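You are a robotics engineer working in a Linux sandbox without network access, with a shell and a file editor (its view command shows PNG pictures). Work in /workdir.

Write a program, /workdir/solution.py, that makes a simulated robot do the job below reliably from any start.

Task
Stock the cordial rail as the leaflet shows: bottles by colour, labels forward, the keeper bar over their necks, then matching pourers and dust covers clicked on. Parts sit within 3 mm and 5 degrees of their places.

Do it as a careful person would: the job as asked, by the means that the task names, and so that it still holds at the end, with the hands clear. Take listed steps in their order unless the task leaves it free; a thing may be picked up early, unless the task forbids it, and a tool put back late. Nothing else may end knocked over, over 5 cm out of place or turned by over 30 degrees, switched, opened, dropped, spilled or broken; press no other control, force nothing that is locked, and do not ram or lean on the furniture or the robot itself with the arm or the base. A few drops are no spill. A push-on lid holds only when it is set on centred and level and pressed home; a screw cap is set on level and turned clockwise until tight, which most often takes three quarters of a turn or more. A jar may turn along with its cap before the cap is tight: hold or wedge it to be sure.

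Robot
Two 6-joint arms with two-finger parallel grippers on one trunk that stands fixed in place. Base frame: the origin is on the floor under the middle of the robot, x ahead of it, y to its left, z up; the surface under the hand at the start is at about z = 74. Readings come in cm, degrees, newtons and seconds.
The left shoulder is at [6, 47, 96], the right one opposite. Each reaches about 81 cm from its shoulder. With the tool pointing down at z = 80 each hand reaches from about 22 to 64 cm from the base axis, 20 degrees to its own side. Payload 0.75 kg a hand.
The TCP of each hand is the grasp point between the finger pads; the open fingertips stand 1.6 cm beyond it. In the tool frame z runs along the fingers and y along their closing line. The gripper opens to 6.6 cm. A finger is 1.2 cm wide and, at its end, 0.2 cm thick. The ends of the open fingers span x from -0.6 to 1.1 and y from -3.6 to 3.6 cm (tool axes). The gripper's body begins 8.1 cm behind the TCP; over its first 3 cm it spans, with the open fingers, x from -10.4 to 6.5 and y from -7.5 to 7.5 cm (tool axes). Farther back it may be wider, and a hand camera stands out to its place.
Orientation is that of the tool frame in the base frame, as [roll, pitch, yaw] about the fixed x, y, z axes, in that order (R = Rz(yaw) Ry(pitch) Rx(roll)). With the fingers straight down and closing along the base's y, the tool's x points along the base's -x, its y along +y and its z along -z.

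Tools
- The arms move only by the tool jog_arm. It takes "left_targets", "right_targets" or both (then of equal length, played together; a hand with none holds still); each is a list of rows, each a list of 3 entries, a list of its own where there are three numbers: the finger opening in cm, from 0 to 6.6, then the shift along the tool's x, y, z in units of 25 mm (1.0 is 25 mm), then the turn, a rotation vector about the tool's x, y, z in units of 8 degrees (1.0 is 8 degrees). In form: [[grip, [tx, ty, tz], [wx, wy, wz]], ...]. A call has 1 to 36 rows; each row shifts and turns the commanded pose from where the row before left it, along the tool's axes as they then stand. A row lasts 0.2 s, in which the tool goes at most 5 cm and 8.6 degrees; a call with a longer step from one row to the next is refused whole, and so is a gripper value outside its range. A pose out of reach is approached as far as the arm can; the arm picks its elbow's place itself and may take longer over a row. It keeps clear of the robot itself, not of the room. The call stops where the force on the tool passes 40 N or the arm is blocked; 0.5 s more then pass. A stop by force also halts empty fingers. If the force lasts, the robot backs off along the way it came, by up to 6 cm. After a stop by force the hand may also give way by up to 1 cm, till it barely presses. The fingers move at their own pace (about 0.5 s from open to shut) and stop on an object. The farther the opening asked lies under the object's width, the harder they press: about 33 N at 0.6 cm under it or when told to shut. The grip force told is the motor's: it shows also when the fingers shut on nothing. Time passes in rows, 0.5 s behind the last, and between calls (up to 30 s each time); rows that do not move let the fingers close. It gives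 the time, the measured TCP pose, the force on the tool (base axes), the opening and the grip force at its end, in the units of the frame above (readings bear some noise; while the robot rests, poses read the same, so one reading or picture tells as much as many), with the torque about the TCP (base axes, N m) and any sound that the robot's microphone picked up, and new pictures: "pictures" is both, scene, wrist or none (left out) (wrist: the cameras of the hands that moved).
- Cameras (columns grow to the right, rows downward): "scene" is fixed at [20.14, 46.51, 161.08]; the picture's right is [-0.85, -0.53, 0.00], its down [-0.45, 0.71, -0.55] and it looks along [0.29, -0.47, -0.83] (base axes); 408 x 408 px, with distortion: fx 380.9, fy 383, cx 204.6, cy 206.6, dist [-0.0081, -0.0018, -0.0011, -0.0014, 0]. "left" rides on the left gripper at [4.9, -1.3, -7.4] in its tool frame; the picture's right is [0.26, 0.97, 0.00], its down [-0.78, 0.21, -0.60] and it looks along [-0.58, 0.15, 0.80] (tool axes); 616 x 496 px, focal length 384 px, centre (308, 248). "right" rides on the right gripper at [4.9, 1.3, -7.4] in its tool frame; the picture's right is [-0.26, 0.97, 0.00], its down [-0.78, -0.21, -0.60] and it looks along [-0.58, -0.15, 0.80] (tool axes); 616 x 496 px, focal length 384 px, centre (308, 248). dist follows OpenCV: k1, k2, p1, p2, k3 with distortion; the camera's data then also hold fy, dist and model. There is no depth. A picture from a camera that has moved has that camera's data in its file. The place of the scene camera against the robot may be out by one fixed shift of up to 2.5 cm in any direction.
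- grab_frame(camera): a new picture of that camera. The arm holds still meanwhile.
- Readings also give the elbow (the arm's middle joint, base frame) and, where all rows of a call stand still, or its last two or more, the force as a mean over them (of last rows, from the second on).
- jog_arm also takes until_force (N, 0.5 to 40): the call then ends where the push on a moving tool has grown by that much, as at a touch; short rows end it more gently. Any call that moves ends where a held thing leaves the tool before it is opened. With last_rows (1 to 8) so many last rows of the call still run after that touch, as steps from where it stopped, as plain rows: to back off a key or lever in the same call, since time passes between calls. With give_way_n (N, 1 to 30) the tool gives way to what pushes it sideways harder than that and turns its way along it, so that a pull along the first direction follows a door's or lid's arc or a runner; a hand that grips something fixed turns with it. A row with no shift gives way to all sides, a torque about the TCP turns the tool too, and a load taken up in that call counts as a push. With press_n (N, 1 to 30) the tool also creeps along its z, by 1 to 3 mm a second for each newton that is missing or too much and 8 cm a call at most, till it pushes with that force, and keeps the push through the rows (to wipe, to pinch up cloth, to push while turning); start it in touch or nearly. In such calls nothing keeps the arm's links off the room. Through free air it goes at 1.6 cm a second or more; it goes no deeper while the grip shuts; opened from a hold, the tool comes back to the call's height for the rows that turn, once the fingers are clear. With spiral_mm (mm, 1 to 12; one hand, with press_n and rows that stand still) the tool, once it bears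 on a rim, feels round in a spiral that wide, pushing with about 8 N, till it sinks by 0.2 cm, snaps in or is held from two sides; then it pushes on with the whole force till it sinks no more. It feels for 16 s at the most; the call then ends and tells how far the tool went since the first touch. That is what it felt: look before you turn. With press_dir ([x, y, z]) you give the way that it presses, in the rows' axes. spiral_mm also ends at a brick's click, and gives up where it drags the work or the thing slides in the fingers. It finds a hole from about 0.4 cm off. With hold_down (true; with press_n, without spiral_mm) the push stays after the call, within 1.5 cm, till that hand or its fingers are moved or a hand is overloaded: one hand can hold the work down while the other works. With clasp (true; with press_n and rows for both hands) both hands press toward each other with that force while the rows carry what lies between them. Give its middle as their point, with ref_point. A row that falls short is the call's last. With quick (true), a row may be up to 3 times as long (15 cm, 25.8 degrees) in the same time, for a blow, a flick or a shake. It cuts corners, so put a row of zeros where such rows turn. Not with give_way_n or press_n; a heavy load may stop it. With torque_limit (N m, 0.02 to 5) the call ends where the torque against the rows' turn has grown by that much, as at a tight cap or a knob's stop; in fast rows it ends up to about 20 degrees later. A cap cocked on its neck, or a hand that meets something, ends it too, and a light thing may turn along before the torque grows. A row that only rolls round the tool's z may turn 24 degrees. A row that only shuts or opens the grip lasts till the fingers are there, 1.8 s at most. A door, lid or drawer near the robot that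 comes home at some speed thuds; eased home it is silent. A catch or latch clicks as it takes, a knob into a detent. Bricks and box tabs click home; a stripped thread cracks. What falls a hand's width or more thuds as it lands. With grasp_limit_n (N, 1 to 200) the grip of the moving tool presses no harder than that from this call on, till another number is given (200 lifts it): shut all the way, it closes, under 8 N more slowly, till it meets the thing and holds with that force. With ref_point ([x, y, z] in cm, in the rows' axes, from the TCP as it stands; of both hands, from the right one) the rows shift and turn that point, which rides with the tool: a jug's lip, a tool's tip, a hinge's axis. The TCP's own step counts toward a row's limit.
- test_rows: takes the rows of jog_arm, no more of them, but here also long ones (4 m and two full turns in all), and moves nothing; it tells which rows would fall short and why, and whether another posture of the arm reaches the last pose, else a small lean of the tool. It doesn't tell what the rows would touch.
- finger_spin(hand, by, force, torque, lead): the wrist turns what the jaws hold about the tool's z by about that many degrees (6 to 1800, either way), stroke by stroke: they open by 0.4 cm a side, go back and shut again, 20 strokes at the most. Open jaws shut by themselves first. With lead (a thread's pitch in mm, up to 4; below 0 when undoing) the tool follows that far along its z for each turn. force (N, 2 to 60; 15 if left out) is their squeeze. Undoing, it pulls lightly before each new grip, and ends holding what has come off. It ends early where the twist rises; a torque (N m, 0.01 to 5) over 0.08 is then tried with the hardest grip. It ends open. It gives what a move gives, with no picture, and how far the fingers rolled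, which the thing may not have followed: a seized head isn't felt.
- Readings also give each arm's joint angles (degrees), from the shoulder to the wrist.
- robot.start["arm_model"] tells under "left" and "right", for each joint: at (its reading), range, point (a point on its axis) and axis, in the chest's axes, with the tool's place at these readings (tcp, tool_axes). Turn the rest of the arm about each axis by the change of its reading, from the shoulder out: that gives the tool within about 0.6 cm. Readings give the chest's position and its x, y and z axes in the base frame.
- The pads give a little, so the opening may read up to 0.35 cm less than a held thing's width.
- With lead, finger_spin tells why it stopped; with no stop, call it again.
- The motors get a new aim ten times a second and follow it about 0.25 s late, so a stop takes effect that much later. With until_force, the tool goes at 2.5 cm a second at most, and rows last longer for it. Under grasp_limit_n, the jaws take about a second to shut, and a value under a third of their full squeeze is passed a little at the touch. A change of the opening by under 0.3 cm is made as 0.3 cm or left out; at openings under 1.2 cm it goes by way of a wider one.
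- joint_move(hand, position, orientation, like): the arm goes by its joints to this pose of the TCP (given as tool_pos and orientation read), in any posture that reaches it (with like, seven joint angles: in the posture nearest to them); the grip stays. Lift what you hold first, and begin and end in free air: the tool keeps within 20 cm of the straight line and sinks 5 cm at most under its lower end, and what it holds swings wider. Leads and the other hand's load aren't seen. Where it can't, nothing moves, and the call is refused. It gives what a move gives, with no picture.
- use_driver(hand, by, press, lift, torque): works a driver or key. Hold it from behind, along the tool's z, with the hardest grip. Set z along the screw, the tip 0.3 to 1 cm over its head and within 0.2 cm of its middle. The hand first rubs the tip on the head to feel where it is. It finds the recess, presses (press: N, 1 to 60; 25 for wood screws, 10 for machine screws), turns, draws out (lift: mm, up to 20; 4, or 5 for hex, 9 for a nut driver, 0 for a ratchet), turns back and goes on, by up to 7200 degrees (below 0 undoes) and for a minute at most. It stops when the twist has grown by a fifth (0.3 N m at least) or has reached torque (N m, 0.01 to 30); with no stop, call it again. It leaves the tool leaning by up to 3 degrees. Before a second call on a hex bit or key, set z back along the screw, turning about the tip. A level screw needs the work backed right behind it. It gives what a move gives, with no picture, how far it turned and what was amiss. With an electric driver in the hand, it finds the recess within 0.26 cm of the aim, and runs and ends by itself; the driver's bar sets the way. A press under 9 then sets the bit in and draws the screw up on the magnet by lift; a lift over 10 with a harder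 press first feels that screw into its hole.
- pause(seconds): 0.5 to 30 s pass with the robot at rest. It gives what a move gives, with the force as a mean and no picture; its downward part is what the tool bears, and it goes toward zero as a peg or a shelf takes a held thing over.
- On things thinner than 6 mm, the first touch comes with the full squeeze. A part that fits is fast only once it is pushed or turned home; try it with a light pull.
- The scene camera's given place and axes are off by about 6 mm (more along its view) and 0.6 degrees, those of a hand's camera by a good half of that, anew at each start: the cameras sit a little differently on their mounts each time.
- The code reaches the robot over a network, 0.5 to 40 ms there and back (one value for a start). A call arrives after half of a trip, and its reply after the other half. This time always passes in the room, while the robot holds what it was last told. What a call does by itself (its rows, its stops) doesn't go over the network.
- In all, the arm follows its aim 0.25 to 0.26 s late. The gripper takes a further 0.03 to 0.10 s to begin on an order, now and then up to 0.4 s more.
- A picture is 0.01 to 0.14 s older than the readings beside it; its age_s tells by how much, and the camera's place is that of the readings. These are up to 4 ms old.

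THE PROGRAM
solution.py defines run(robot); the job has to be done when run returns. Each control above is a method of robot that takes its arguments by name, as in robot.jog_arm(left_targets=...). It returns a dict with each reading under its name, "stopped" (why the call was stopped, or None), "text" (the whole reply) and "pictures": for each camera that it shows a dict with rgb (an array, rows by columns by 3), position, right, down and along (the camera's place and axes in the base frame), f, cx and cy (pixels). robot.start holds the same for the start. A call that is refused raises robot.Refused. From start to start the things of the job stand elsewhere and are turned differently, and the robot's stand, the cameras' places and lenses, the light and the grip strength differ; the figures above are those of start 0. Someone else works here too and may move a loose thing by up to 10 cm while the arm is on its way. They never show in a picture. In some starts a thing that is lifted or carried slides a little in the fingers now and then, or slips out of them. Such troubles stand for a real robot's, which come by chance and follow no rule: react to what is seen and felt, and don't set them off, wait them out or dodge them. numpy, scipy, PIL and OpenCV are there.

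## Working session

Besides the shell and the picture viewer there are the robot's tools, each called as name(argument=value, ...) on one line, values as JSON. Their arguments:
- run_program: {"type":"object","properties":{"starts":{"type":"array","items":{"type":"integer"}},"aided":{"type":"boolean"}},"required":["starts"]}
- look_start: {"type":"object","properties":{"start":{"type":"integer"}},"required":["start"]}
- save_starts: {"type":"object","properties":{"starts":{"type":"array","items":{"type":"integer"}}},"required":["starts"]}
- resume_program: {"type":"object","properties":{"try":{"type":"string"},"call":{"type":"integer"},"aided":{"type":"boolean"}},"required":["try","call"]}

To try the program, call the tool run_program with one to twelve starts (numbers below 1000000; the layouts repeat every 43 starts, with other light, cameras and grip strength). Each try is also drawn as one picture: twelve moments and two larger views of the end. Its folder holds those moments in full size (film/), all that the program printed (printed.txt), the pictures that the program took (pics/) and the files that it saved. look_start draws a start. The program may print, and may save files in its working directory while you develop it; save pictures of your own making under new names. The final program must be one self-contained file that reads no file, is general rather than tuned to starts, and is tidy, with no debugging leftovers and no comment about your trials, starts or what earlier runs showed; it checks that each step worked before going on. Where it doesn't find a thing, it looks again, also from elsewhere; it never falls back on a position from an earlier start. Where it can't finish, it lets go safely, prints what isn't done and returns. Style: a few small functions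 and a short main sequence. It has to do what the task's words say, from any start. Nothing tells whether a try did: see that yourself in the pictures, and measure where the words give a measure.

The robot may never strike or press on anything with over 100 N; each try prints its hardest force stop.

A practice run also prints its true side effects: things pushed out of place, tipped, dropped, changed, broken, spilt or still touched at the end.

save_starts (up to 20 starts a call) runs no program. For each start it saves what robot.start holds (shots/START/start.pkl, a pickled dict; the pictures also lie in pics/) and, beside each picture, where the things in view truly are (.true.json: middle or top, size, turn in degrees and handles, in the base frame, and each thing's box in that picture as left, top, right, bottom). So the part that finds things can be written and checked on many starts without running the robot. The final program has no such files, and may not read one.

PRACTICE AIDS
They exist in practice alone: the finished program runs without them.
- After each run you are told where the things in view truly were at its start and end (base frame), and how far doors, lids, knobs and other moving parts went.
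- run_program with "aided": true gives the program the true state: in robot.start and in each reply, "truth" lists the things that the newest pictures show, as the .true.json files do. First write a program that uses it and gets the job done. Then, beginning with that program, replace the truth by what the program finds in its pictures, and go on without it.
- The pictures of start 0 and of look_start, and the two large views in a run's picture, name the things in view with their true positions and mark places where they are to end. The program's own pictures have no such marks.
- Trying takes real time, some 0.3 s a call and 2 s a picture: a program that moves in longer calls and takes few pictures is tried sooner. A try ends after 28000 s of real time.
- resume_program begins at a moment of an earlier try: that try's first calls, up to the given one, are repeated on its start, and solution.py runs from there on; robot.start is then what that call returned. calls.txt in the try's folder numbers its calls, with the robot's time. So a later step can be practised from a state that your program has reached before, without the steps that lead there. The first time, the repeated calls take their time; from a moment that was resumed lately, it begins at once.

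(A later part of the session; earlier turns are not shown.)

```bash
cd /workdir && wc -l sol/*.py && cat sol/g_act.py
```

```text
  220 sol/a_geo.py
  210 sol/b_see.py
  388 sol/c_things.py
  323 sol/d_arm.py
  271 sol/e_bench.py
  193 sol/f_plan.py
  312 sol/g_act.py
 1917 total

# ----------------------------------------------------------------- handling

def grips(arm):
    """Whether the fingers stand as far apart as what they should hold."""
    return max(arm.hold.width - .5, .2) < arm.width < arm.hold.width + .35


def check_grip(arm):
    if not grips(arm):
        raise Failed(f'the {arm.load.name} is no longer held')


def refit_load(bench, arm, views, spread, frame=None):
    """Corrects the pose of a held thing, which may have slid in the fingers; tells whether the views show it."""
    thing, pads = arm.load, arm.pose @ shift(.3, 0, .9)
    slid = [shift(z=-drop) @ pads @ turn(1, sway) @ inv(pads) @ thing.pose
            for drop in (0, .7, 1.4, 2)[:2 + 2 * thing.TALL] for sway in sorted(thing.SWAYS, key=abs)]
    return bench.refit(thing, views, spread, 16, frame, slid[1:] + thing.lookalikes(thing.pose)[1:] * (len(views) > 1))


def examine(bench, arm):
    """Finds anew how a thing lies in the fingers, under the other hand's camera."""
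    with suppress(Failed):
        watcher = bench.looker(arm.pose[:3, 3])
        views = [bench.look(watcher, q) for q in bench.stations(watcher, arm.load)]
        refit_load(bench, arm, views, [*1.7 * arm.load.SLACK, .4, .4, .4])


def check_hold(bench, arm):
    """Makes sure that the load is still held; the long bar is also looked at, as it may sway in the fingers."""
    check_grip(arm)
    if arm.load is bench.bar and not refit_load(bench, arm, [bench.look(arm)], [.7, 5, .7, .5, .15, .5], arm.pose):
        examine(bench, arm)


def rise(arm, height):
    start = arm.goal = arm.pose
    for z in [z for z in (.3, .7, 1.2, 2, LIFT) if z < height] + [height]:
        arm.slide(shift(z=z) @ start, .7 if z <= LIFT else 1.5, steer=.7)


def withdraw(arm, opening):
    """Lets go, and backs off along the fingers."""
    arm.load = None
    arm.relax()
    arm.grip(opening)
    for back in (.7, 1.5, BACK - 2.2):
        arm.slide(arm.goal @ shift(z=-back), steer=.7)


def grasp(bench, arm, thing, g):
    """Comes to a thing under the hand's camera, and shuts the fingers on it."""
    arm.grip(g.opening)
    bench.go(arm, arm.joints_for(thing.pose @ g.pose @ shift(z=-BACK)))
    standing = thing.level and not thing.carrier
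    spread = [.3, .3, .1 if thing.TALL else 1.5, .5, .5, .2] if standing else [3, 3, 4, .4, .4, .2]
    for back, tries in ((3, 2), (2.4, 5)):
        if not bench.refit(thing, [bench.look(arm)], spread, 16, shift(*thing.pose[:3, 3])):
            raise Failed(f'the {thing.name} is not where it was')
        tool = thing.pose @ g.pose
        arm.line_up(tool @ shift(z=-back), tool[:3, 2], tolerance=.08, tries=tries)
    arm.slide(tool)
    arm.hold = g
    if norm((tool - arm.pose)[:3, 3]) < .5:
        arm.grip(0)
    if not grips(arm):
        withdraw(arm, g.opening)
        raise Failed(f'the fingers missed the {thing.name}')
    thing.put(arm.pose @ shift(*(inv(arm.pose) @ tool)[:3, 3] * [1, 0, 1]) @ inv(g.pose), arm)
    arm.load = thing


def pick(bench, arm, thing, g):
    thing.tried.append(thing.pose @ g.pose)
    bench.park(bench.other(arm))
    grasp(bench, arm, thing, g)
    rise(arm, max(LIFT, arm.headroom(arm.pose, 14.5 * thing.TALL)))
    check_hold(bench, arm)


def hand_over(bench, route):
    giver, taker, thing = route.arm, bench.other(route.arm), route.arm.load
    bench.park(taker)
    bench.go(giver, giver.joints_for(route.meeting @ inv(thing.local)))
    check_hold(bench, giver)
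    grasp(bench, taker, thing, route.take)
    withdraw(giver, route.grasp.release)
    bench.park(giver)
    check_hold(bench, taker)


def put_down(bench, arm):
    """Sets the held thing on a free place."""
    thing, planner = arm.load, Planner(bench, arm.load)
    bench.park(bench.other(arm))
    for tool in (planner.homes(arm) if thing is bench.bar else []) + planner.rests(arm):
        path = arm.free_way(arm.q, arm.joints_for(shift(z=2) @ tool), bench.obstacles(arm), thing.level, 1.2)
        if path is not None:
            arm.follow(path)
            arm.line_up(shift(z=1) @ tool, -UP, tries=2)
            if arm.sink(2.6):
                raise Failed(f'nothing bears the {thing.name} where it is to be set down')
            thing.put(thing.pose)
            return withdraw(arm, max(arm.hold.width + 1.2, 1.3))
    raise Failed(f'there is no place to set the {thing.name} down')


def fetch(bench, thing):
    """Gets a thing into a hand in such a way that this hand can seat it; gives that arm."""
    if thing.carrier:
        check_hold(bench, thing.carrier)
        if thing.CLICKS:
            examine(bench, thing.carrier)
    else:
        bench.locate(thing)
    route = Planner(bench, thing).route()
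    if not thing.carrier:
        pick(bench, route.arm, thing, route.grasp)
    if route.detour:
        thing.detours += 1
        put_down(bench, route.arm)
        raise Failed(f'the {thing.name} had to be set down for another grasp')
    if route.take is not None:
        hand_over(bench, route)
    thing.carrier.hold = route.grasp if route.take is None else route.take
    thing.seat = thing.carrier.hold.seat
    return thing.carrier


def above(arm, height):
    """The tool's pose with its load at a height over where it goes in."""
    thing = arm.load
    return shift(z=thing.DEPTH + height) @ thing.base.pose @ thing.seat @ inv(thing.local)


def carry(bench, arm):
    """Brings the held thing over its seat; a large one comes straight down from well above."""
    thing = arm.load
    bench.park(bench.other(arm))
    extra = arm.headroom(above(arm, thing.HOVER), thing.DESCENT)
    bench.go(arm, arm.joints_for(above(arm, thing.HOVER + extra)))
    check_hold(bench, arm)
    if thing is bench.bar and norm(thing.miss[:3]) > 6:
        raise Failed(f'the {thing.name} has swayed in the fingers')
    if not any(other.rides_on(bench.rail) for other in bench.things) and not bench.check_rail():
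        raise Failed('the rail has been moved')
    arm.line_up(above(arm, thing.HOVER + extra - .5), -UP, thing.local[:3, 3], tries=1)
    if extra and not arm.sink(extra, 1., steer=.5):
        raise Failed(f'something is in the way of the {thing.name}')


def aim(bench, arm):
    """Lines the held thing up just over its seat, under the other hand's camera."""
    thing, watcher = arm.load, bench.looker(arm.pose[:3, 3])
    stations = bench.stations(watcher, thing)
    for _ in range(3):
        views, stations = bench.watch(watcher, stations), stations[::-1]
        before = thing.pose
        if not refit_load(bench, arm, views, [*thing.SLACK, .4, .4, .4]):
            raise Failed(f'the {thing.name} is not seen in the hand')
        step, change = (above(arm, .4) - arm.goal)[:2, 3], untwist(inv(before) @ thing.pose)
        if norm(step) > 2 or norm(thing.miss[:3]) > 14:
            raise Failed(f'the {thing.name} has slid in the fingers')
        arm.line_up(above(arm, .4), -UP, thing.local[:3, 3])
        check_grip(arm)
        if norm(change[:3]) < 3.5 and norm(change[3:5]) < .4:
            break


def insert(arm):
    """Lowers the held thing into its seat, feeling round where it bears on a rim."""
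    thing, arm.clicked = arm.load, False
    arm.sink(thing.DEPTH + (.2 if thing.CLICKS else 1.2))
    lead = np.clip(arm.lead, .35, .7)
    for radius in (.15, .2, .3, .4):
        if thing.miss[5] > thing.HOME and not arm.clicked:
            check_grip(arm)
            radius = radius if thing.miss[5] > .6 else .15
            arm.wiggle(thing.local[:3, 3], radius, thing.SWING * radius)
            while arm.lead < lead - .12 and thing.miss[5] > -.5:
                arm.slide(shift(z=arm.lead - lead) @ arm.goal)
    if not arm.clicked and (thing.miss[5] > max(thing.HOME + .3, .8) or thing.CLICKS and norm(thing.miss[3:5]) > .6):
        raise Failed(f'the {thing.name} did not go in')


def fasten(arm):
    """Presses the held thing home and lets go of it."""
    thing = arm.load
    with suppress(Failed):
        arm.press(thing.local[:3, 3])
    if not arm.clicked:
        arm.relax()
        raise Failed(f'the {thing.name} did not click')
    thing.put(thing.base.pose @ thing.seat, thing.base)
    withdraw(arm, arm.hold.release)


def release(arm):
    arm.load.put(arm.load.pose, arm.load.base)
    withdraw(arm, arm.hold.release)


def check_seat(bench, thing):
    """Looks whether a thing that was let go sits right; if not, it counts as loose again."""
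    arm = bench.looker(thing.pose[:3, 3])
    views = bench.watch(arm, bench.stations(arm, thing))
    seen = bench.refit(thing, views, thing.PLAY, 11, others=[thing.base.pose @ thing.seat])
    if seen and isinstance(thing, Bottle):
        bench.read_label(thing, views)
    if not seen or (abs(thing.miss) / thing.TOLERANCE).max() > (1.6 if bench.bar.sits else 1):
        thing.put(thing.pose)
        raise Failed(f'the {thing.name} does not sit right')
    thing.put(thing.base.pose @ thing.seat, thing.base)


def recover(bench):
    """After a failed step, forgets where a lost thing was and brings the hands clear."""
    for arm in sorted(bench.arms, key=lambda arm: bool(arm.load)):
        if arm.load and not grips(arm):
            arm.load.put(None)
            arm.load = None
        if arm.room(arm.q[None], bench.obstacles(arm))[0] < 1.2:
            if arm.load:
                rise(arm, arm.headroom(arm.pose, arm.load.DEPTH + arm.load.HOVER))
            else:
                withdraw(arm, arm.opening or arm.hold.width + 1.2)


# ------------------------------------------------------------------ the job

def attempt(bench, step, *args, tries=1):
    """Runs a step till it works; tells whether it did."""
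    for _ in range(tries):
        try:
            step(bench, *args)
            return True
        except (Failed, ValueError, bench.robot.Refused) as trouble:
            print(f'{step.__name__}: {trouble}')
            if step is not recover:
                attempt(bench, recover, tries=2)
    return False


def take_off(bench, bar):
    """Lifts the bar off the rail with the left hand, on whose side there is more room to set it down."""
    bar.put(bar.pose)
    bar.sits, planner = False, Planner(bench, bar)
    grasps = planner.picks(bench.left, planner.grasps, bar.pose)
    if not len(grasps):
        raise Failed(f'the {bar.name} cannot be taken off')
    pick(bench, bench.left, bar, grasps[0])


def make_way(bench, thing):
    """Sets other things out of the hands, and the bar off the rail if a bottle has to go in."""
    bar = bench.bar
    if thing in bench.bottles and bar.pose is not None and bar.carrier not in bench.arms and norm(bar.miss[3:]) < 5:
        take_off(bench, bar)
    for arm in bench.arms:
        if arm.load not in (None, thing):
            put_down(bench, arm)


def seat(bench, thing):
    if thing.carrier is not thing.base:
        make_way(bench, thing)
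        arm = fetch(bench, thing)
        carry(bench, arm)
        aim(bench, arm)
        insert(arm)
        fasten(arm) if thing.CLICKS else release(arm)
    if not thing.CLICKS:
        check_seat(bench, thing)
    for bottle in bench.bottles if thing is bench.bar and thing.failures else []:
        bottle.sits = False    # a bar that gave trouble may have turned it


def free_hands(bench):
    make_way(bench, None)
    for arm in bench.arms:
        bench.park(arm)


def next_up(bench):
    """The thing to seat next, if any; after three failures the others of its kind come first.

    The bottles go in such an order that the left arm does not have to reach over those that it has seated.
    """
    bottles = sorted(bench.bottles, key=lambda bottle: -norm((bench.rail.pose @ bottle.seat)[:3, 3] - shoulder(-1)))
    for kind in (bottles, [bench.bar], bench.pourers, bench.covers):
        waiting = [thing for thing in kind if not thing.sits]
        if waiting:
            return min(waiting, key=lambda thing: thing.failures // 3)


def stock(bench):
    """Seats one thing after the other, till all sit or one has failed too often."""
    while (thing := next_up(bench)) and thing.failures < 9:
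        thing.sits = attempt(bench, seat, thing)
        thing.failures += not thing.sits
        if not thing.sits and thing.failures % 3 == 0 and not attempt(bench, free_hands, tries=3):
            break


def run(robot):
    bench = Bench(robot)
    if attempt(bench, Bench.explore, tries=6):
        stock(bench)
    attempt(bench, free_hands, tries=3)
    undone = [thing.name for thing in bench.things if thing.base and not thing.sits]
    print('Not in place: ' + ', '.join(undone) if undone else 'The rail is stocked.')
```

run_program(starts=[140,141,142,143,144,145,146,147,148,149,150,151], aided=false)

```text
start 140: the program ran to its end; ended at 1549 s after 1033 calls; force stops 0; side effects: none; picture: runs/053_start140/film.png
truly, at the start (base frame, cm): cordial rail middle [46.2, 6.5, 81.1], turned 35.0 degrees; keeper bar middle [45.1, -14.6, 76.2], turned 2.0 degrees; apple cordial bottle middle [41.0, 40.1, 81.8], turned -101.0 degrees; cherry cordial bottle middle [48.3, 30.2, 81.8], turned -101.0 degrees; lemon cordial bottle middle [49.9, 38.4, 81.8], turned -101.0 degrees; blueberry cordial bottle middle [39.4, 31.9, 81.8], turned -101.0 degrees; green pourer middle [48.3, -21.0, 78.3], turned -88.0 degrees; green dust cover middle [36.6, -27.7, 76.9], turned -88.0 degrees; red pourer middle [36.4, -21.5, 78.3], turned -88.0 degrees; red dust cover middle [59.2, -31.7, 74.7], turned -80.0 degrees; yellow pourer middle [58.1, -23.6, 76.1], turned 105.0 degrees; yellow dust cover middle [42.6, -27.5, 76.9], turned -88.0 degrees; blue pourer middle [42.4, -21.3, 78.3], turned -88.0 degrees; blue dust cover middle [48.6, -27.2, 76.9], turned -88.0 degrees; pourer board middle [45.4, -21.1, 75.4], turned -88.0 degrees; bottle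 board middle [44.6, 35.1, 74.6], turned -101.0 degrees
truly, at the end (base frame, cm): cordial rail middle [46.2, 6.5, 81.1], turned 35.0 degrees; keeper bar middle [46.2, 6.6, 87.0], turned 35.0 degrees; apple cordial bottle middle [38.5, 1.1, 81.8], turned 35.0 degrees; cherry cordial bottle middle [43.6, 4.8, 81.8], turned 35.0 degrees; lemon cordial bottle middle [48.8, 8.3, 81.8], turned 34.0 degrees; blueberry cordial bottle middle [53.8, 11.9, 81.8], turned 34.0 degrees; green pourer middle [38.5, 1.1, 90.3], turned 104.0 degrees; green dust cover middle [38.5, 1.1, 92.1], turned 39.0 degrees; red pourer middle [43.6, 4.8, 90.3], turned -17.0 degrees; red dust cover middle [43.6, 4.8, 92.1], turned 138.0 degrees; yellow pourer middle [48.8, 8.3, 90.3], turned -71.0 degrees; yellow dust cover middle [48.8, 8.3, 92.1], turned 28.0 degrees; blue pourer middle [53.8, 11.9, 90.3], turned -26.0 degrees; blue dust cover middle [53.8, 11.9, 92.1], turned 47.0 degrees; bottle board middle [44.6, 35.1, 74.6], turned -101.0 degrees; sugar tin middle [53.5, -51.0, 74.9], turned -90.0 degrees
seat: the blue dust cover had to be set down for another grasp
The rail is stocked.

start 141: the program ran to its end; ended at 1548 s after 1058 calls; force stops 0; side effects: none; picture: runs/053_start141/film.png
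truly, at the start (base frame, cm): cordial rail middle [51.7, 9.5, 81.1], turned -108.0 degrees; keeper bar middle [47.8, -14.6, 76.2], turned 1.0 degrees; apple cordial bottle middle [38.4, 41.0, 81.8], turned -83.0 degrees; cherry cordial bottle middle [48.3, 33.8, 81.8], turned -83.0 degrees; lemon cordial bottle middle [47.3, 42.1, 81.8], turned -83.0 degrees; blueberry cordial bottle middle [39.4, 32.7, 81.8], turned -83.0 degrees; green pourer middle [51.0, -21.0, 78.3], turned -89.0 degrees; green dust cover middle [39.1, -27.5, 76.9], turned -89.0 degrees; red pourer middle [35.1, -20.0, 76.1], turned -29.0 degrees; red dust cover middle [57.1, -27.1, 76.9], turned -89.0 degrees; yellow pourer middle [66.1, -28.8, 75.3], turned 109.0 degrees; yellow dust cover middle [45.1, -27.3, 76.9], turned -89.0 degrees; blue pourer middle [45.0, -21.1, 78.3], turned -89.0 degrees; blue dust cover middle [48.5, -25.3, 75.5], turned 25.0 degrees; pourer board middle [48.0, -21.1, 75.4], turned -89.0 degrees
truly, at the end (base frame, cm): cordial rail middle [51.7, 9.5, 81.1], turned -108.0 degrees; keeper bar middle [51.8, 9.5, 87.0], turned 72.0 degrees; apple cordial bottle middle [54.8, 18.3, 81.8], turned -108.0 degrees; cherry cordial bottle middle [52.7, 12.5, 81.8], turned -111.0 degrees; lemon cordial bottle middle [50.7, 6.5, 81.8], turned -107.0 degrees; blueberry cordial bottle middle [48.8, 0.7, 81.8], turned -109.0 degrees; green pourer middle [54.8, 18.3, 90.3], turned 51.0 degrees; green dust cover middle [54.8, 18.3, 92.1], turned -155.0 degrees; red pourer middle [52.7, 12.5, 90.3], turned 104.0 degrees; red dust cover middle [52.7, 12.5, 92.1], turned -78.0 degrees; yellow pourer middle [50.7, 6.5, 90.3], turned -121.0 degrees; yellow dust cover middle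 [50.7, 6.5, 92.1], turned 30.0 degrees; blue pourer middle [48.8, 0.7, 90.3], turned -93.0 degrees; blue dust cover middle [48.8, 0.7, 92.1], turned -86.0 degrees; bottle board middle [43.4, 37.4, 74.6], turned -83.0 degrees; sugar tin middle [53.5, -51.0, 74.9], turned -90.0 degrees
seat: the green dust cover had to be set down for another grasp
The rail is stocked.

start 142: the program ran to its end; ended at 1739 s after 1133 calls; force stops 0; side effects: none; picture: runs/053_start142/film.png
truly, at the start (base frame, cm): cordial rail middle [51.9, 12.2, 81.1], turned 96.0 degrees; keeper bar middle [46.6, -14.3, 76.2], turned -3.0 degrees; apple cordial bottle middle [39.9, 41.5, 81.8], turned -80.0 degrees; cherry cordial bottle middle [50.2, 34.8, 81.8], turned -80.0 degrees; lemon cordial bottle middle [48.8, 43.1, 81.8], turned -80.0 degrees; blueberry cordial bottle middle [41.4, 33.3, 81.8], turned -80.0 degrees; green pourer middle [49.3, -20.9, 78.3], turned -93.0 degrees; green dust cover middle [35.4, -22.7, 75.5], turned 173.0 degrees; red pourer middle [28.3, -19.9, 75.8], turned 34.0 degrees; red dust cover middle [59.3, -28.8, 75.5], turned -29.0 degrees; yellow pourer middle [55.2, -21.2, 78.3], turned -93.0 degrees; yellow dust cover middle [40.2, -24.4, 75.5], turned -6.0 degrees; blue pourer middle [43.3, -20.6, 78.3], turned -93.0 degrees; blue dust cover middle [49.0, -27.1, 76.9], turned -93.0 degrees; pourer board middle [46.3, -20.8, 75.4], turned -93.0 degrees; bottle board middle [45.1, 38.2, 74.6], turned -80.0 degrees
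truly, at the end (base frame, cm): cordial rail middle [51.9, 12.2, 81.1], turned 96.0 degrees; keeper bar middle [51.9, 12.2, 87.0], turned 96.0 degrees; apple cordial bottle middle [53.0, 3.0, 81.8], turned 97.0 degrees; cherry cordial bottle middle [52.3, 9.1, 81.8], turned 97.0 degrees; lemon cordial bottle middle [51.4, 15.3, 81.8], turned 97.0 degrees; blueberry cordial bottle middle [50.9, 21.4, 81.8], turned 96.0 degrees; green pourer middle [53.0, 3.0, 90.3], turned -179.0 degrees; green dust cover middle [53.0, 3.0, 92.1], turned 12.0 degrees; red pourer middle [52.3, 9.1, 90.3], turned -145.0 degrees; red dust cover middle [52.3, 9.1, 92.1], turned -168.0 degrees; yellow pourer middle [51.4, 15.3, 90.3], turned -152.0 degrees; yellow dust cover middle [51.4, 15.3, 92.1], turned -169.0 degrees; blue pourer middle [50.9, 21.4, 90.3], turned 36.0 degrees; blue dust cover middle [50.9, 21.4, 92.1], turned -35.0 degrees; bottle board middle [44.9, 38.3, 74.6], turned -81.0 degrees; sugar tin middle [53.5, -51.0, 74.9], turned -90.0 degrees
seat: no hand can take the green dust cover
seat: no hand can take the green dust cover
seat: no hand can take the green dust cover
seat: the blue dust cover had to be set down for another grasp
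seat: no hand can take the green dust cover
seat: no hand can take the green dust cover
seat: no hand can take the green dust cover
seat: no hand can take the green dust cover
The rail is stocked.

start 143: the program ran to its end; ended at 1871 s after 1268 calls; force stops 0; side effects: none; picture: runs/053_start143/film.png
truly, at the start (base frame, cm): cordial rail middle [46.3, 8.9, 81.1], turned -113.0 degrees; keeper bar middle [46.1, -12.4, 76.2], turned -3.0 degrees; apple cordial bottle middle [39.9, 40.5, 81.8], turned -97.0 degrees; cherry cordial bottle middle [47.8, 31.1, 81.8], turned -97.0 degrees; lemon cordial bottle middle [48.8, 39.4, 81.8], turned -97.0 degrees; blueberry cordial bottle middle [38.8, 32.2, 81.8], turned -97.0 degrees; green pourer middle [48.8, -19.1, 78.3], turned -93.0 degrees; green dust cover middle [36.5, -24.7, 76.9], turned -93.0 degrees; red pourer middle [31.3, -20.3, 76.1], turned 61.0 degrees; red dust cover middle [57.5, -25.0, 75.5], turned 75.0 degrees; yellow pourer middle [54.8, -19.4, 78.3], turned -93.0 degrees; yellow dust cover middle [42.5, -25.0, 76.9], turned -93.0 degrees; blue pourer middle [42.8, -18.8, 78.3], turned -93.0 degrees; blue dust cover middle [48.5, -25.3, 76.9], turned -93.0 degrees; pourer board middle [45.8, -18.9, 75.4], turned -93.0 degrees; bottle board middle [43.8, 35.8, 74.6], turned -97.0 degrees
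truly, at the end (base frame, cm): cordial rail middle [46.3, 8.9, 81.1], turned -113.0 degrees; keeper bar middle [46.3, 8.9, 87.0], turned 67.0 degrees; apple cordial bottle middle [49.9, 17.4, 81.8], turned -113.0 degrees; cherry cordial bottle middle [47.4, 11.7, 81.8], turned -112.0 degrees; lemon cordial bottle middle [45.1, 6.1, 81.8], turned -114.0 degrees; blueberry cordial bottle middle [42.7, 0.2, 81.8], turned -114.0 degrees; green dust cover middle [49.9, 17.4, 92.1], turned 82.0 degrees; red pourer middle [47.4, 11.7, 90.3], turned -140.0 degrees; red dust cover middle [47.4, 11.7, 92.1], turned -136.0 degrees; yellow pourer middle [45.1, 6.1, 90.3], turned 4.0 degrees; yellow dust cover middle [45.1, 6.1, 92.1], turned -4.0 degrees; blue pourer middle [42.7, 0.2, 90.3], turned -172.0 degrees; blue dust cover middle [42.7, 0.2, 92.1], turned 37.0 degrees; bottle board middle [43.8, 35.8, 74.6], turned -97.0 degrees; sugar tin middle [53.5, -51.0, 74.9], turned -90.0 degrees; pourer board middle [45.1, -19.2, 75.4], turned -95.0 degrees
seat: the yellow bottle does not sit right
seat: the red bottle does not sit right
seat: the red bottle does not sit right
seat: the green dust cover had to be set down for another grasp
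seat: the blue dust cover did not go in
The rail is stocked.

start 144: the program ran to its end; ended at 1608 s after 1052 calls; force stops 0; side effects: none; picture: runs/053_start144/film.png
truly, at the start (base frame, cm): cordial rail middle [49.0, 12.8, 81.1], turned -57.0 degrees; keeper bar middle [44.9, -10.5, 76.2], turned -2.0 degrees; apple cordial bottle middle [41.2, 45.5, 81.8], turned -97.0 degrees; cherry cordial bottle middle [49.0, 36.1, 81.8], turned -97.0 degrees; lemon cordial bottle middle [50.1, 44.4, 81.8], turned -97.0 degrees; blueberry cordial bottle middle [40.1, 37.2, 81.8], turned -97.0 degrees; green pourer middle [47.7, -17.1, 78.3], turned -92.0 degrees; green dust cover middle [31.2, -21.9, 75.5], turned -69.0 degrees; red pourer middle [35.7, -16.8, 78.3], turned -92.0 degrees; red dust cover middle [57.1, -24.7, 75.5], turned -11.0 degrees; yellow pourer middle [70.1, -15.2, 75.3], turned 17.0 degrees; yellow dust cover middle [37.5, -22.1, 75.5], turned 55.0 degrees; blue pourer middle [41.7, -16.9, 78.3], turned -92.0 degrees; blue dust cover middle [45.2, -23.6, 75.5], turned -46.0 degrees; pourer board middle [44.7, -17.0, 75.4], turned -92.0 degrees
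truly, at the end (base frame, cm): cordial rail middle [49.0, 12.8, 81.1], turned -57.0 degrees; keeper bar middle [49.0, 12.8, 87.0], turned 122.0 degrees; apple cordial bottle middle [43.9, 20.6, 81.8], turned -58.0 degrees; cherry cordial bottle middle [47.2, 15.4, 81.8], turned -56.0 degrees; lemon cordial bottle middle [50.6, 10.1, 81.8], turned -55.0 degrees; blueberry cordial bottle middle [53.9, 4.9, 81.8], turned -58.0 degrees; green pourer middle [43.9, 20.6, 90.3], turned -87.0 degrees; green dust cover middle [43.9, 20.6, 92.1], turned -86.0 degrees; red pourer middle [47.2, 15.4, 90.3], turned 161.0 degrees; red dust cover middle [47.2, 15.4, 92.1], turned -112.0 degrees; yellow pourer middle [50.6, 10.1, 90.3], turned -84.0 degrees; yellow dust cover middle [50.6, 10.1, 92.1], turned -140.0 degrees; blue pourer middle [53.9, 4.9, 90.3], turned -116.0 degrees; blue dust cover middle [53.9, 4.9, 92.1], turned 10.0 degrees; bottle board middle [45.1, 40.8, 74.6], turned -97.0 degrees; sugar tin middle [53.5, -46.0, 74.9], turned -90.0 degrees
seat: the yellow pourer is not where it was
The rail is stocked.

start 145: the program ran to its end; ended at 2142 s after 1390 calls; force stops 0; side effects: none; picture: runs/053_start145/film.png
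truly, at the start (base frame, cm): cordial rail middle [46.3, 11.5, 81.1], turned 144.0 degrees; keeper bar middle [46.4, -15.1, 76.2], turned 3.0 degrees; apple cordial bottle middle [41.0, 44.2, 81.8], turned -101.0 degrees; cherry cordial bottle middle [48.2, 34.2, 81.8], turned -101.0 degrees; lemon cordial bottle middle [49.9, 42.5, 81.8], turned -101.0 degrees; blueberry cordial bottle middle [39.4, 36.0, 81.8], turned -101.0 degrees; green pourer middle [49.8, -21.4, 78.3], turned -87.0 degrees; green dust cover middle [38.2, -28.3, 76.9], turned -87.0 degrees; red pourer middle [37.8, -22.1, 78.3], turned -87.0 degrees; red dust cover middle [52.7, -32.0, 74.7], turned -101.0 degrees; yellow pourer middle [60.8, -20.2, 76.1], turned -25.0 degrees; yellow dust cover middle [44.2, -27.9, 76.9], turned -87.0 degrees; blue pourer middle [43.8, -21.7, 78.3], turned -87.0 degrees; blue dust cover middle [48.1, -25.2, 75.5], turned 93.0 degrees; pourer board middle [46.8, -21.6, 75.4], turned -87.0 degrees
truly, at the end (base frame, cm): cordial rail middle [46.3, 11.5, 81.1], turned 144.0 degrees; keeper bar middle [46.4, 11.4, 87.0], turned 144.0 degrees; apple cordial bottle middle [53.9, 5.9, 81.8], turned 143.0 degrees; cherry cordial bottle middle [48.8, 9.6, 81.8], turned 143.0 degrees; lemon cordial bottle middle [43.7, 13.3, 81.8], turned 143.0 degrees; blueberry cordial bottle middle [38.8, 17.0, 81.8], turned 146.0 degrees; green pourer middle [53.9, 5.9, 90.3], turned -146.0 degrees; green dust cover middle [53.9, 5.9, 92.2], turned 37.0 degrees; red pourer middle [48.8, 9.6, 90.3], turned 3.0 degrees; red dust cover middle [48.8, 9.6, 92.1], turned 47.0 degrees; yellow pourer middle [43.7, 13.3, 90.3], turned -85.0 degrees; yellow dust cover middle [43.7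, 13.3, 92.1], turned 29.0 degrees; blue pourer middle [38.8, 17.0, 90.3], turned 158.0 degrees; blue dust cover middle [38.8, 17.0, 92.1], turned -108.0 degrees; bottle board middle [44.6, 39.2, 74.6], turned -101.0 degrees; sugar tin middle [53.5, -51.0, 74.9], turned -90.0 degrees
seat: the red bottle does not sit right
seat: the red bottle does not sit right
seat: the yellow bottle does not sit right
seat: the yellow bottle does not sit right
seat: the yellow bottle does not sit right
seat: the blue bottle does not sit right
The rail is stocked.

start 146: the program ran to its end; ended at 1685 s after 1091 calls; force stops 0; side effects: none; picture: runs/053_start146/film.png
truly, at the start (base frame, cm): cordial rail middle [46.4, 1.3, 81.1], turned 150.0 degrees; keeper bar middle [43.5, -15.5, 76.2], turned -4.0 degrees; apple cordial bottle middle [40.5, 36.4, 81.8], turned -69.0 degrees; cherry cordial bottle middle [51.9, 31.7, 81.8], turned -69.0 degrees; lemon cordial bottle middle [48.9, 39.5, 81.8], turned -69.0 degrees; blueberry cordial bottle middle [43.4, 28.5, 81.8], turned -69.0 degrees; green pourer middle [46.0, -22.1, 78.3], turned -94.0 degrees; green dust cover middle [33.7, -27.5, 76.9], turned -94.0 degrees; red pourer middle [34.1, -21.4, 78.3], turned -94.0 degrees; red dust cover middle [65.3, -30.5, 74.7], turned -21.0 degrees; yellow pourer middle [59.4, -19.7, 75.3], turned 98.0 degrees; yellow dust cover middle [39.6, -27.9, 76.9], turned -94.0 degrees; blue pourer middle [40.1, -21.7, 78.3], turned -94.0 degrees; blue dust cover middle [49.0, -27.4, 75.5], turned 86.0 degrees; pourer board middle [43.0, -21.9, 75.4], turned -94.0 degrees; bottle board middle [46.2, 34.0, 74.6], turned -69.0 degrees
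truly, at the end (base frame, cm): cordial rail middle [46.4, 1.3, 81.1], turned 150.0 degrees; keeper bar middle [46.4, 1.2, 87.0], turned -30.0 degrees; apple cordial bottle middle [54.4, -3.3, 81.8], turned 151.0 degrees; cherry cordial bottle middle [49.1, -0.4, 81.8], turned 151.0 degrees; lemon cordial bottle middle [43.8, 2.8, 81.8], turned 150.0 degrees; blueberry cordial bottle middle [38.3, 5.9, 81.8], turned 151.0 degrees; green pourer middle [54.4, -3.3, 90.3], turned 169.0 degrees; green dust cover middle [54.4, -3.3, 92.1], turned 8.0 degrees; red pourer middle [49.1, -0.4, 90.3], turned 12.0 degrees; red dust cover middle [49.1, -0.4, 92.1], turned -94.0 degrees; yellow pourer middle [43.8, 2.8, 90.3], turned -95.0 degrees; yellow dust cover middle [43.8, 2.8, 92.1], turned -154.0 degrees; blue pourer middle [38.3, 5.9, 90.3], turned 32.0 degrees; blue dust cover middle [38.3, 5.9, 92.1], turned -178.0 degrees; bottle board middle [46.2, 34.0, 74.6], turned -69.0 degrees; sugar tin middle [53.5, -51.0, 74.9], turned -90.0 degrees
seat: the red bottle does not sit right
The rail is stocked.

start 147: the program ran to its end; ended at 1841 s after 1211 calls; force stops 0; side effects: none; picture: runs/053_start147/film.png
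truly, at the start (base frame, cm): cordial rail middle [52.0, 8.7, 81.1], turned 24.0 degrees; keeper bar middle [50.1, -15.3, 76.2], turned 1.0 degrees; apple cordial bottle middle [46.8, 40.2, 81.8], turned -106.0 degrees; cherry cordial bottle middle [53.1, 29.6, 81.8], turned -106.0 degrees; lemon cordial bottle middle [55.5, 37.7, 81.8], turned -106.0 degrees; blueberry cordial bottle middle [44.5, 32.1, 81.8], turned -106.0 degrees; green pourer middle [53.2, -21.8, 78.3], turned -89.0 degrees; green dust cover middle [37.5, -25.8, 75.5], turned 24.0 degrees; red pourer middle [41.2, -22.0, 78.3], turned -89.0 degrees; red dust cover middle [63.0, -29.0, 75.5], turned -66.0 degrees; yellow pourer middle [67.6, -19.2, 75.3], turned 169.0 degrees; yellow dust cover middle [47.3, -28.1, 76.9], turned -89.0 degrees; blue pourer middle [47.2, -21.9, 78.3], turned -89.0 degrees; blue dust cover middle [56.3, -26.8, 75.5], turned 147.0 degrees; bottle board middle [50.0, 34.9, 74.6], turned -106.0 degrees; pourer board middle [50.2, -21.8, 75.4], turned -89.0 degrees
truly, at the end (base frame, cm): cordial rail middle [52.1, 8.7, 81.1], turned 24.0 degrees; keeper bar middle [52.0, 8.7, 87.0], turned -156.0 degrees; apple cordial bottle middle [43.5, 4.9, 81.8], turned 23.0 degrees; cherry cordial bottle middle [49.2, 7.3, 81.8], turned 24.0 degrees; lemon cordial bottle middle [54.8, 9.8, 81.8], turned 24.0 degrees; blueberry cordial bottle middle [60.5, 12.3, 81.8], turned 25.0 degrees; green pourer middle [43.5, 4.9, 90.3], turned -153.0 degrees; green dust cover middle [43.5, 4.9, 92.1], turned 168.0 degrees; red pourer middle [49.2, 7.3, 90.3], turned -109.0 degrees; red dust cover middle [49.2, 7.3, 92.1], turned -128.0 degrees; yellow pourer middle [54.8, 9.8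, 90.3], turned 48.0 degrees; yellow dust cover middle [54.8, 9.8, 92.1], turned 35.0 degrees; blue pourer middle [60.5, 12.3, 90.3], turned 21.0 degrees; blue dust cover middle [60.5, 12.3, 92.1], turned -15.0 degrees; bottle board middle [50.0, 34.9, 74.6], turned -106.0 degrees; sugar tin middle [58.5, -51.0, 74.9], turned -90.0 degrees
seat: the yellow bottle does not sit right
seat: the green bottle does not sit right
The rail is stocked.

start 148: the program ran to its end; ended at 1788 s after 1178 calls; force stops 0; side effects: none; picture: runs/053_start148/film.png
truly, at the start (base frame, cm): cordial rail middle [56.8, 5.2, 81.1], turned -90.0 degrees; keeper bar middle [51.8, -15.6, 76.2], turned 5.0 degrees; apple cordial bottle middle [47.3, 39.6, 81.8], turned -85.0 degrees; cherry cordial bottle middle [57.0, 32.0, 81.8], turned -85.0 degrees; lemon cordial bottle middle [56.3, 40.3, 81.8], turned -85.0 degrees; blueberry cordial bottle middle [48.0, 31.2, 81.8], turned -85.0 degrees; green pourer middle [55.4, -21.8, 78.3], turned -85.0 degrees; green dust cover middle [43.3, -27.2, 75.5], turned 56.0 degrees; red pourer middle [43.5, -22.9, 78.3], turned -85.0 degrees; red dust cover middle [60.9, -27.7, 75.5], turned -88.0 degrees; yellow pourer middle [60.9, -24.6, 76.1], turned 61.0 degrees; yellow dust cover middle [51.2, -27.0, 75.5], turned 175.0 degrees; blue pourer middle [49.4, -22.3, 78.3], turned -85.0 degrees; blue dust cover middle [56.0, -28.0, 76.9], turned -85.0 degrees; pourer board middle [52.4, -22.1, 75.4], turned -85.0 degrees; bottle board middle [52.1, 35.8, 74.6], turned -85.0 degrees
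truly, at the end (base frame, cm): cordial rail middle [56.8, 5.2, 81.1], turned -90.0 degrees; keeper bar middle [56.9, 5.1, 87.0], turned 90.0 degrees; apple cordial bottle middle [56.8, 14.5, 81.8], turned -88.0 degrees; cherry cordial bottle middle [56.9, 8.3, 81.8], turned -89.0 degrees; lemon cordial bottle middle [56.9, 2.1, 81.8], turned -89.0 degrees; blueberry cordial bottle middle [56.9, -4.1, 81.8], turned -89.0 degrees; green pourer middle [56.8, 14.5, 90.3], turned 62.0 degrees; green dust cover middle [56.8, 14.5, 92.1], turned -91.0 degrees; red pourer middle [56.9, 8.3, 90.3], turned -139.0 degrees; red dust cover middle [56.9, 8.3, 92.1], turned -177.0 degrees; yellow pourer middle [56.9, 2.1, 90.3], turned -32.0 degrees; yellow dust cover middle [56.9, 2.1, 92.1], turned -175.0 degrees; blue pourer middle [56.9, -4.1, 90.3], turned -22.0 degrees; blue dust cover middle [56.9, -4.1, 92.1], turned 13.0 degrees; bottle board middle [52.2, 35.8, 74.6], turned -85.0 degrees; sugar tin middle [58.5, -51.0, 74.9], turned -90.0 degrees
seat: the red bottle does not sit right
seat: the red pourer is not where it was
seat: the red pourer is not where it was
The rail is stocked.

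start 149: the program ran to its end; ended at 1562 s after 1031 calls; force stops 0; side effects: none; picture: runs/053_start149/film.png
truly, at the start (base frame, cm): cordial rail middle [52.8, 12.4, 81.1], turned -71.0 degrees; keeper bar middle [47.2, -8.4, 76.2], turned -6.0 degrees; apple cordial bottle middle [43.0, 43.7, 81.8], turned -100.0 degrees; cherry cordial bottle middle [50.4, 33.8, 81.8], turned -100.0 degrees; lemon cordial bottle middle [51.9, 42.1, 81.8], turned -100.0 degrees; blueberry cordial bottle middle [41.5, 35.4, 81.8], turned -100.0 degrees; green pourer middle [49.6, -15.2, 78.3], turned -96.0 degrees; green dust cover middle [37.0, -20.1, 76.9], turned -96.0 degrees; red pourer middle [33.4, -12.0, 76.1], turned -17.0 degrees; red dust cover middle [59.5, -18.4, 75.5], turned 138.0 degrees; yellow pourer middle [55.5, -15.8, 78.3], turned -96.0 degrees; yellow dust cover middle [43.0, -20.7, 76.9], turned -96.0 degrees; blue pourer middle [43.6, -14.6, 78.3], turned -96.0 degrees; blue dust cover middle [46.9, -19.1, 75.5], turned 8.0 degrees; pourer board middle [46.6, -14.9, 75.4], turned -96.0 degrees; bottle board middle [46.7, 38.8, 74.6], turned -100.0 degrees
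truly, at the end (base frame, cm): cordial rail middle [52.9, 12.4, 81.1], turned -71.0 degrees; keeper bar middle [53.0, 12.3, 87.0], turned 109.0 degrees; apple cordial bottle middle [49.9, 21.1, 81.8], turned -71.0 degrees; cherry cordial bottle middle [51.9, 15.2, 81.8], turned -72.0 degrees; lemon cordial bottle middle [53.9, 9.4, 81.8], turned -69.0 degrees; blueberry cordial bottle middle [56.0, 3.6, 81.8], turned -70.0 degrees; green pourer middle [49.9, 21.1, 90.3], turned -18.0 degrees; green dust cover middle [49.9, 21.1, 92.1], turned -130.0 degrees; red pourer middle [51.9, 15.2, 90.3], turned -133.0 degrees; red dust cover middle [51.9, 15.2, 92.1], turned -110.0 degrees; yellow pourer middle [53.9, 9.4, 90.3], turned -106.0 degrees; yellow dust cover middle [53.9, 9.4, 92.1], turned -155.0 degrees; blue pourer middle [56.0, 3.6, 90.3], turned -43.0 degrees; blue dust cover middle [56.0, 3.6, 92.1], turned 174.0 degrees; bottle board middle [46.6, 38.8, 74.6], turned -100.0 degrees; sugar tin middle [53.5, -51.0, 74.9], turned -90.0 degrees
seat: the blue bottle does not sit right
The rail is stocked.

start 150: the program ran to its end; ended at 1795 s after 1140 calls; force stops 0; side effects: none; picture: runs/053_start150/film.png
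truly, at the start (base frame, cm): cordial rail middle [52.2, 14.2, 81.1], turned 138.0 degrees; keeper bar middle [50.5, -15.5, 76.2], turned 0.0 degrees; apple cordial bottle middle [46.3, 42.7, 81.8], turned -85.0 degrees; cherry cordial bottle middle [56.0, 35.1, 81.8], turned -85.0 degrees; lemon cordial bottle middle [55.3, 43.5, 81.8], turned -85.0 degrees; blueberry cordial bottle middle [47.1, 34.3, 81.8], turned -85.0 degrees; green pourer middle [53.5, -22.0, 78.3], turned -90.0 degrees; green dust cover middle [37.9, -26.2, 75.5], turned 159.0 degrees; red pourer middle [41.5, -22.0, 78.3], turned -90.0 degrees; red dust cover middle [66.8, -29.5, 75.1], turned 48.0 degrees; yellow pourer middle [69.1, -25.0, 75.3], turned -19.0 degrees; yellow dust cover middle [47.5, -28.2, 76.9], turned -90.0 degrees; blue pourer middle [47.5, -22.0, 78.3], turned -90.0 degrees; blue dust cover middle [54.8, -27.9, 75.5], turned -136.0 degrees; sugar tin middle [58.5, -51.0, 74.9], turned -90.0 degrees
truly, at the end (base frame, cm): cordial rail middle [52.2, 14.2, 81.1], turned 138.0 degrees; keeper bar middle [52.3, 14.2, 87.0], turned 138.0 degrees; apple cordial bottle middle [59.2, 8.0, 81.8], turned 140.0 degrees; cherry cordial bottle middle [54.5, 12.2, 81.8], turned 140.0 degrees; lemon cordial bottle middle [49.9, 16.3, 81.8], turned 138.0 degrees; green pourer middle [59.2, 8.0, 90.3], turned 95.0 degrees; yellow dust cover middle [49.9, 16.3, 92.1], turned 41.0 degrees; blue pourer middle [45.3, 20.4, 90.3], turned 93.0 degrees; blue dust cover middle [45.3, 20.4, 92.1], turned -31.0 degrees; bottle board middle [51.1, 38.9, 74.6], turned -85.0 degrees; sugar tin middle [58.5, -51.0, 74.9], turned -90.0 degrees; pourer board middle [50.5, -22.0, 75.4],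 turned -90.0 degrees
seat: the yellow dust cover had to be set down for another grasp
The rail is stocked.

start 151: the program ran to its end; ended at 1696 s after 1116 calls; force stops 0; side effects: none; picture: runs/053_start151/film.png
truly, at the start (base frame, cm): cordial rail middle [48.9, 12.6, 81.1], turned -88.0 degrees; keeper bar middle [43.0, -12.4, 76.2], turned -3.0 degrees; apple cordial bottle middle [37.4, 42.2, 81.8], turned -81.0 degrees; cherry cordial bottle middle [47.6, 35.3, 81.8], turned -81.0 degrees; lemon cordial bottle middle [46.3, 43.6, 81.8], turned -81.0 degrees; blueberry cordial bottle middle [38.7, 33.9, 81.8], turned -81.0 degrees; green pourer middle [45.6, -19.0, 78.3], turned -93.0 degrees; green dust cover middle [33.3, -24.6, 76.9], turned -93.0 degrees; red pourer middle [33.6, -18.4, 78.3], turned -93.0 degrees; red dust cover middle [70.2, -29.0, 74.7], turned -175.0 degrees; yellow pourer middle [61.1, -13.9, 75.9], turned -64.0 degrees; yellow dust cover middle [39.3, -24.9, 76.9], turned -93.0 degrees; blue pourer middle [39.6, -18.7, 78.3], turned -93.0 degrees; blue dust cover middle [45.3, -25.2, 76.9], turned -93.0 degrees; pourer board middle [42.6, -18.9, 75.4], turned -93.0 degrees; bottle board middle [42.5, 38.8, 74.6], turned -81.0 degrees
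truly, at the end (base frame, cm): cordial rail middle [48.9, 12.6, 81.1], turned -88.0 degrees; keeper bar middle [48.9, 12.6, 87.0], turned 92.0 degrees; apple cordial bottle middle [48.5, 21.8, 81.8], turned -89.0 degrees; cherry cordial bottle middle [48.8, 15.6, 81.8], turned -87.0 degrees; lemon cordial bottle middle [49.0, 9.5, 81.8], turned -87.0 degrees; blueberry cordial bottle middle [49.4, 3.3, 81.8], turned -89.0 degrees; green pourer middle [48.5, 21.8, 90.3], turned -36.0 degrees; green dust cover middle [48.5, 21.8, 92.1], turned -85.0 degrees; red pourer middle [48.8, 15.6, 90.3], turned -4.0 degrees; red dust cover middle [48.8, 15.6, 92.1], turned 5.0 degrees; yellow pourer middle [49.0, 9.5, 90.3], turned -98.0 degrees; yellow dust cover middle [49.0, 9.5, 92.1], turned -180.0 degrees; blue pourer middle [49.4, 3.3, 90.3], turned -167.0 degrees; blue dust cover middle [49.4, 3.3, 92.1], turned -153.0 degrees; bottle board middle [42.4, 38.8, 74.6], turned -81.0 degrees; sugar tin middle [53.5, -51.0, 74.9], turned -90.0 degrees
seat: the green bottle does not sit right
seat: the green dust cover had to be set down for another grasp
seat: no hand can take the red dust cover
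seat: no hand can take the red dust cover
The rail is stocked.
```

View /workdir/runs/053_start150/film.png

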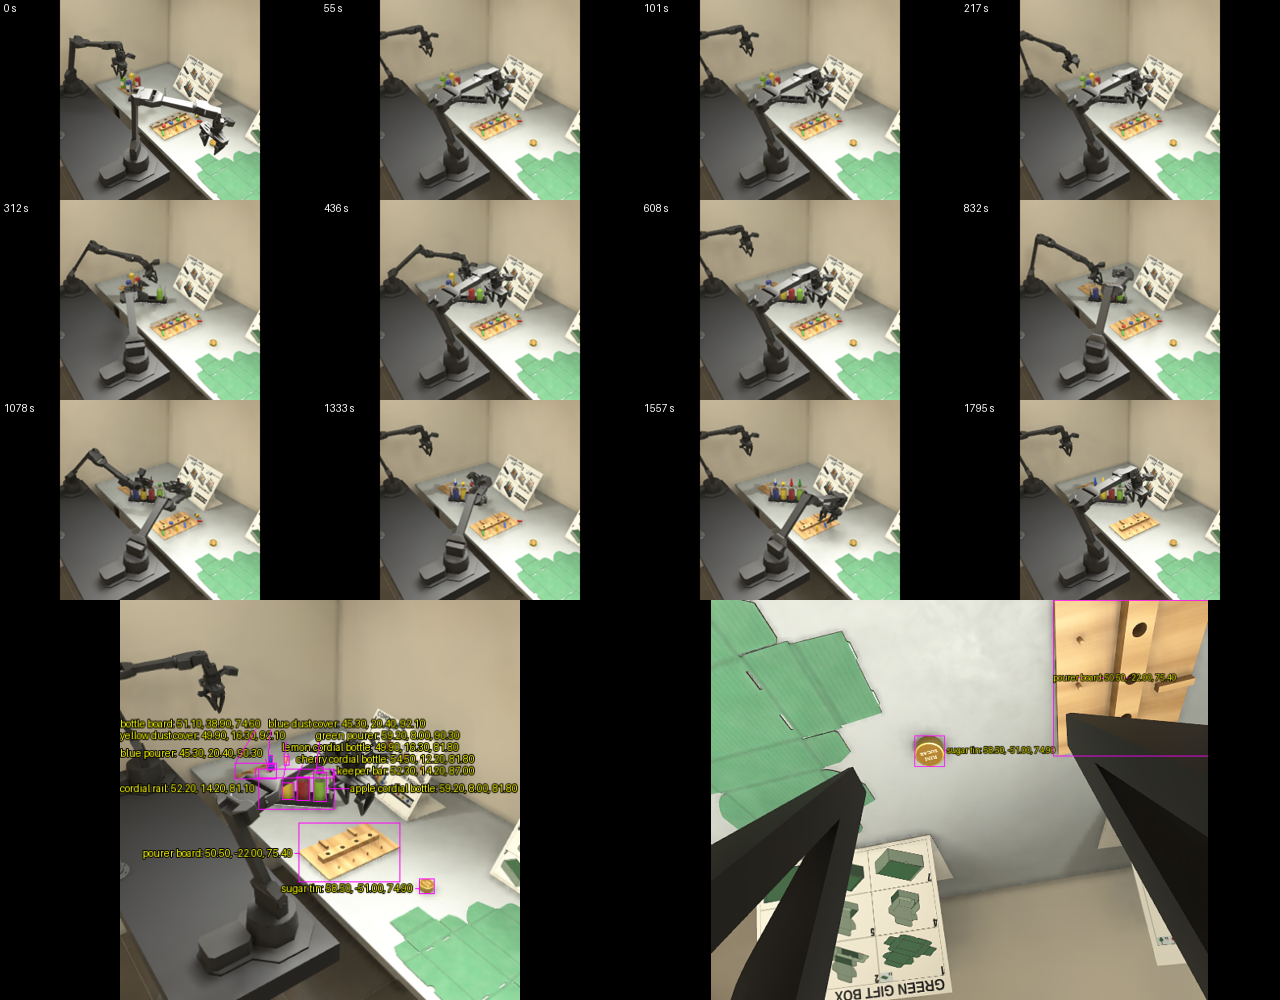

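View /workdir/runs/053_start143/film.png

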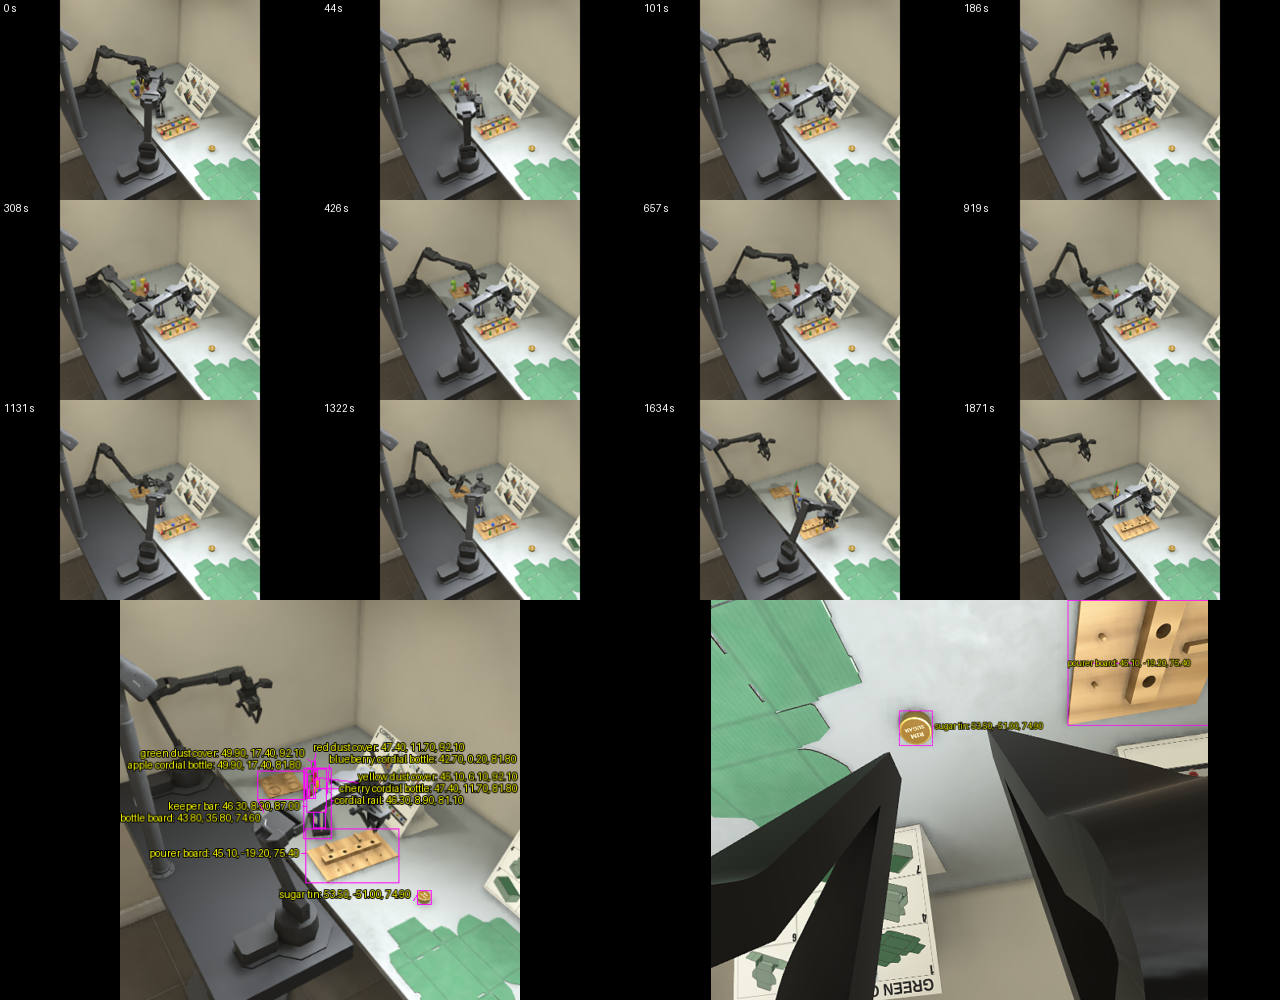

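```bash
cd /workdir && cmp solution.py sol_bak9/solution_051.py && echo SAME; ls runs/053_start150 runs/053_start150/film; for s in $(seq 140 151); do echo "== $s: $(grep -ci 'thud' runs/053_start$s/calls.txt) thuds; $(wc -l < runs/053_start$s/printed.txt) lines"; done; tail -5 runs/053_start150/calls.txt | cut -c1-200
```

```text
SAME
runs/053_start150:
calls.txt
film
film.png
pics
printed.txt
solution.py

runs/053_start150/film:
00_0s.png
01_55s.png
02_101s.png
03_217s.png
04_312s.png
05_436s.png
06_608s.png
07_832s.png
08_1078s.png
09_1333s.png
10_1557s.png
11_1795s.png
== 140: 0 thuds; 2 lines
== 141: 0 thuds; 2 lines
== 142: 0 thuds; 9 lines
== 143: 0 thuds; 6 lines
== 144: 0 thuds; 2 lines
== 145: 0 thuds; 7 lines
== 146: 0 thuds; 2 lines
== 147: 0 thuds; 3 lines
== 148: 0 thuds; 4 lines
== 149: 0 thuds; 2 lines
== 150: 0 thuds; 2 lines
== 151: 0 thuds; 5 lines
1136 1782.9 s jog_arm
1137 1784.0 s jog_arm
1138 1785.6 s jog_arm
1139 1787.9 s jog_arm
1140 1794.5 s jog_arm
```

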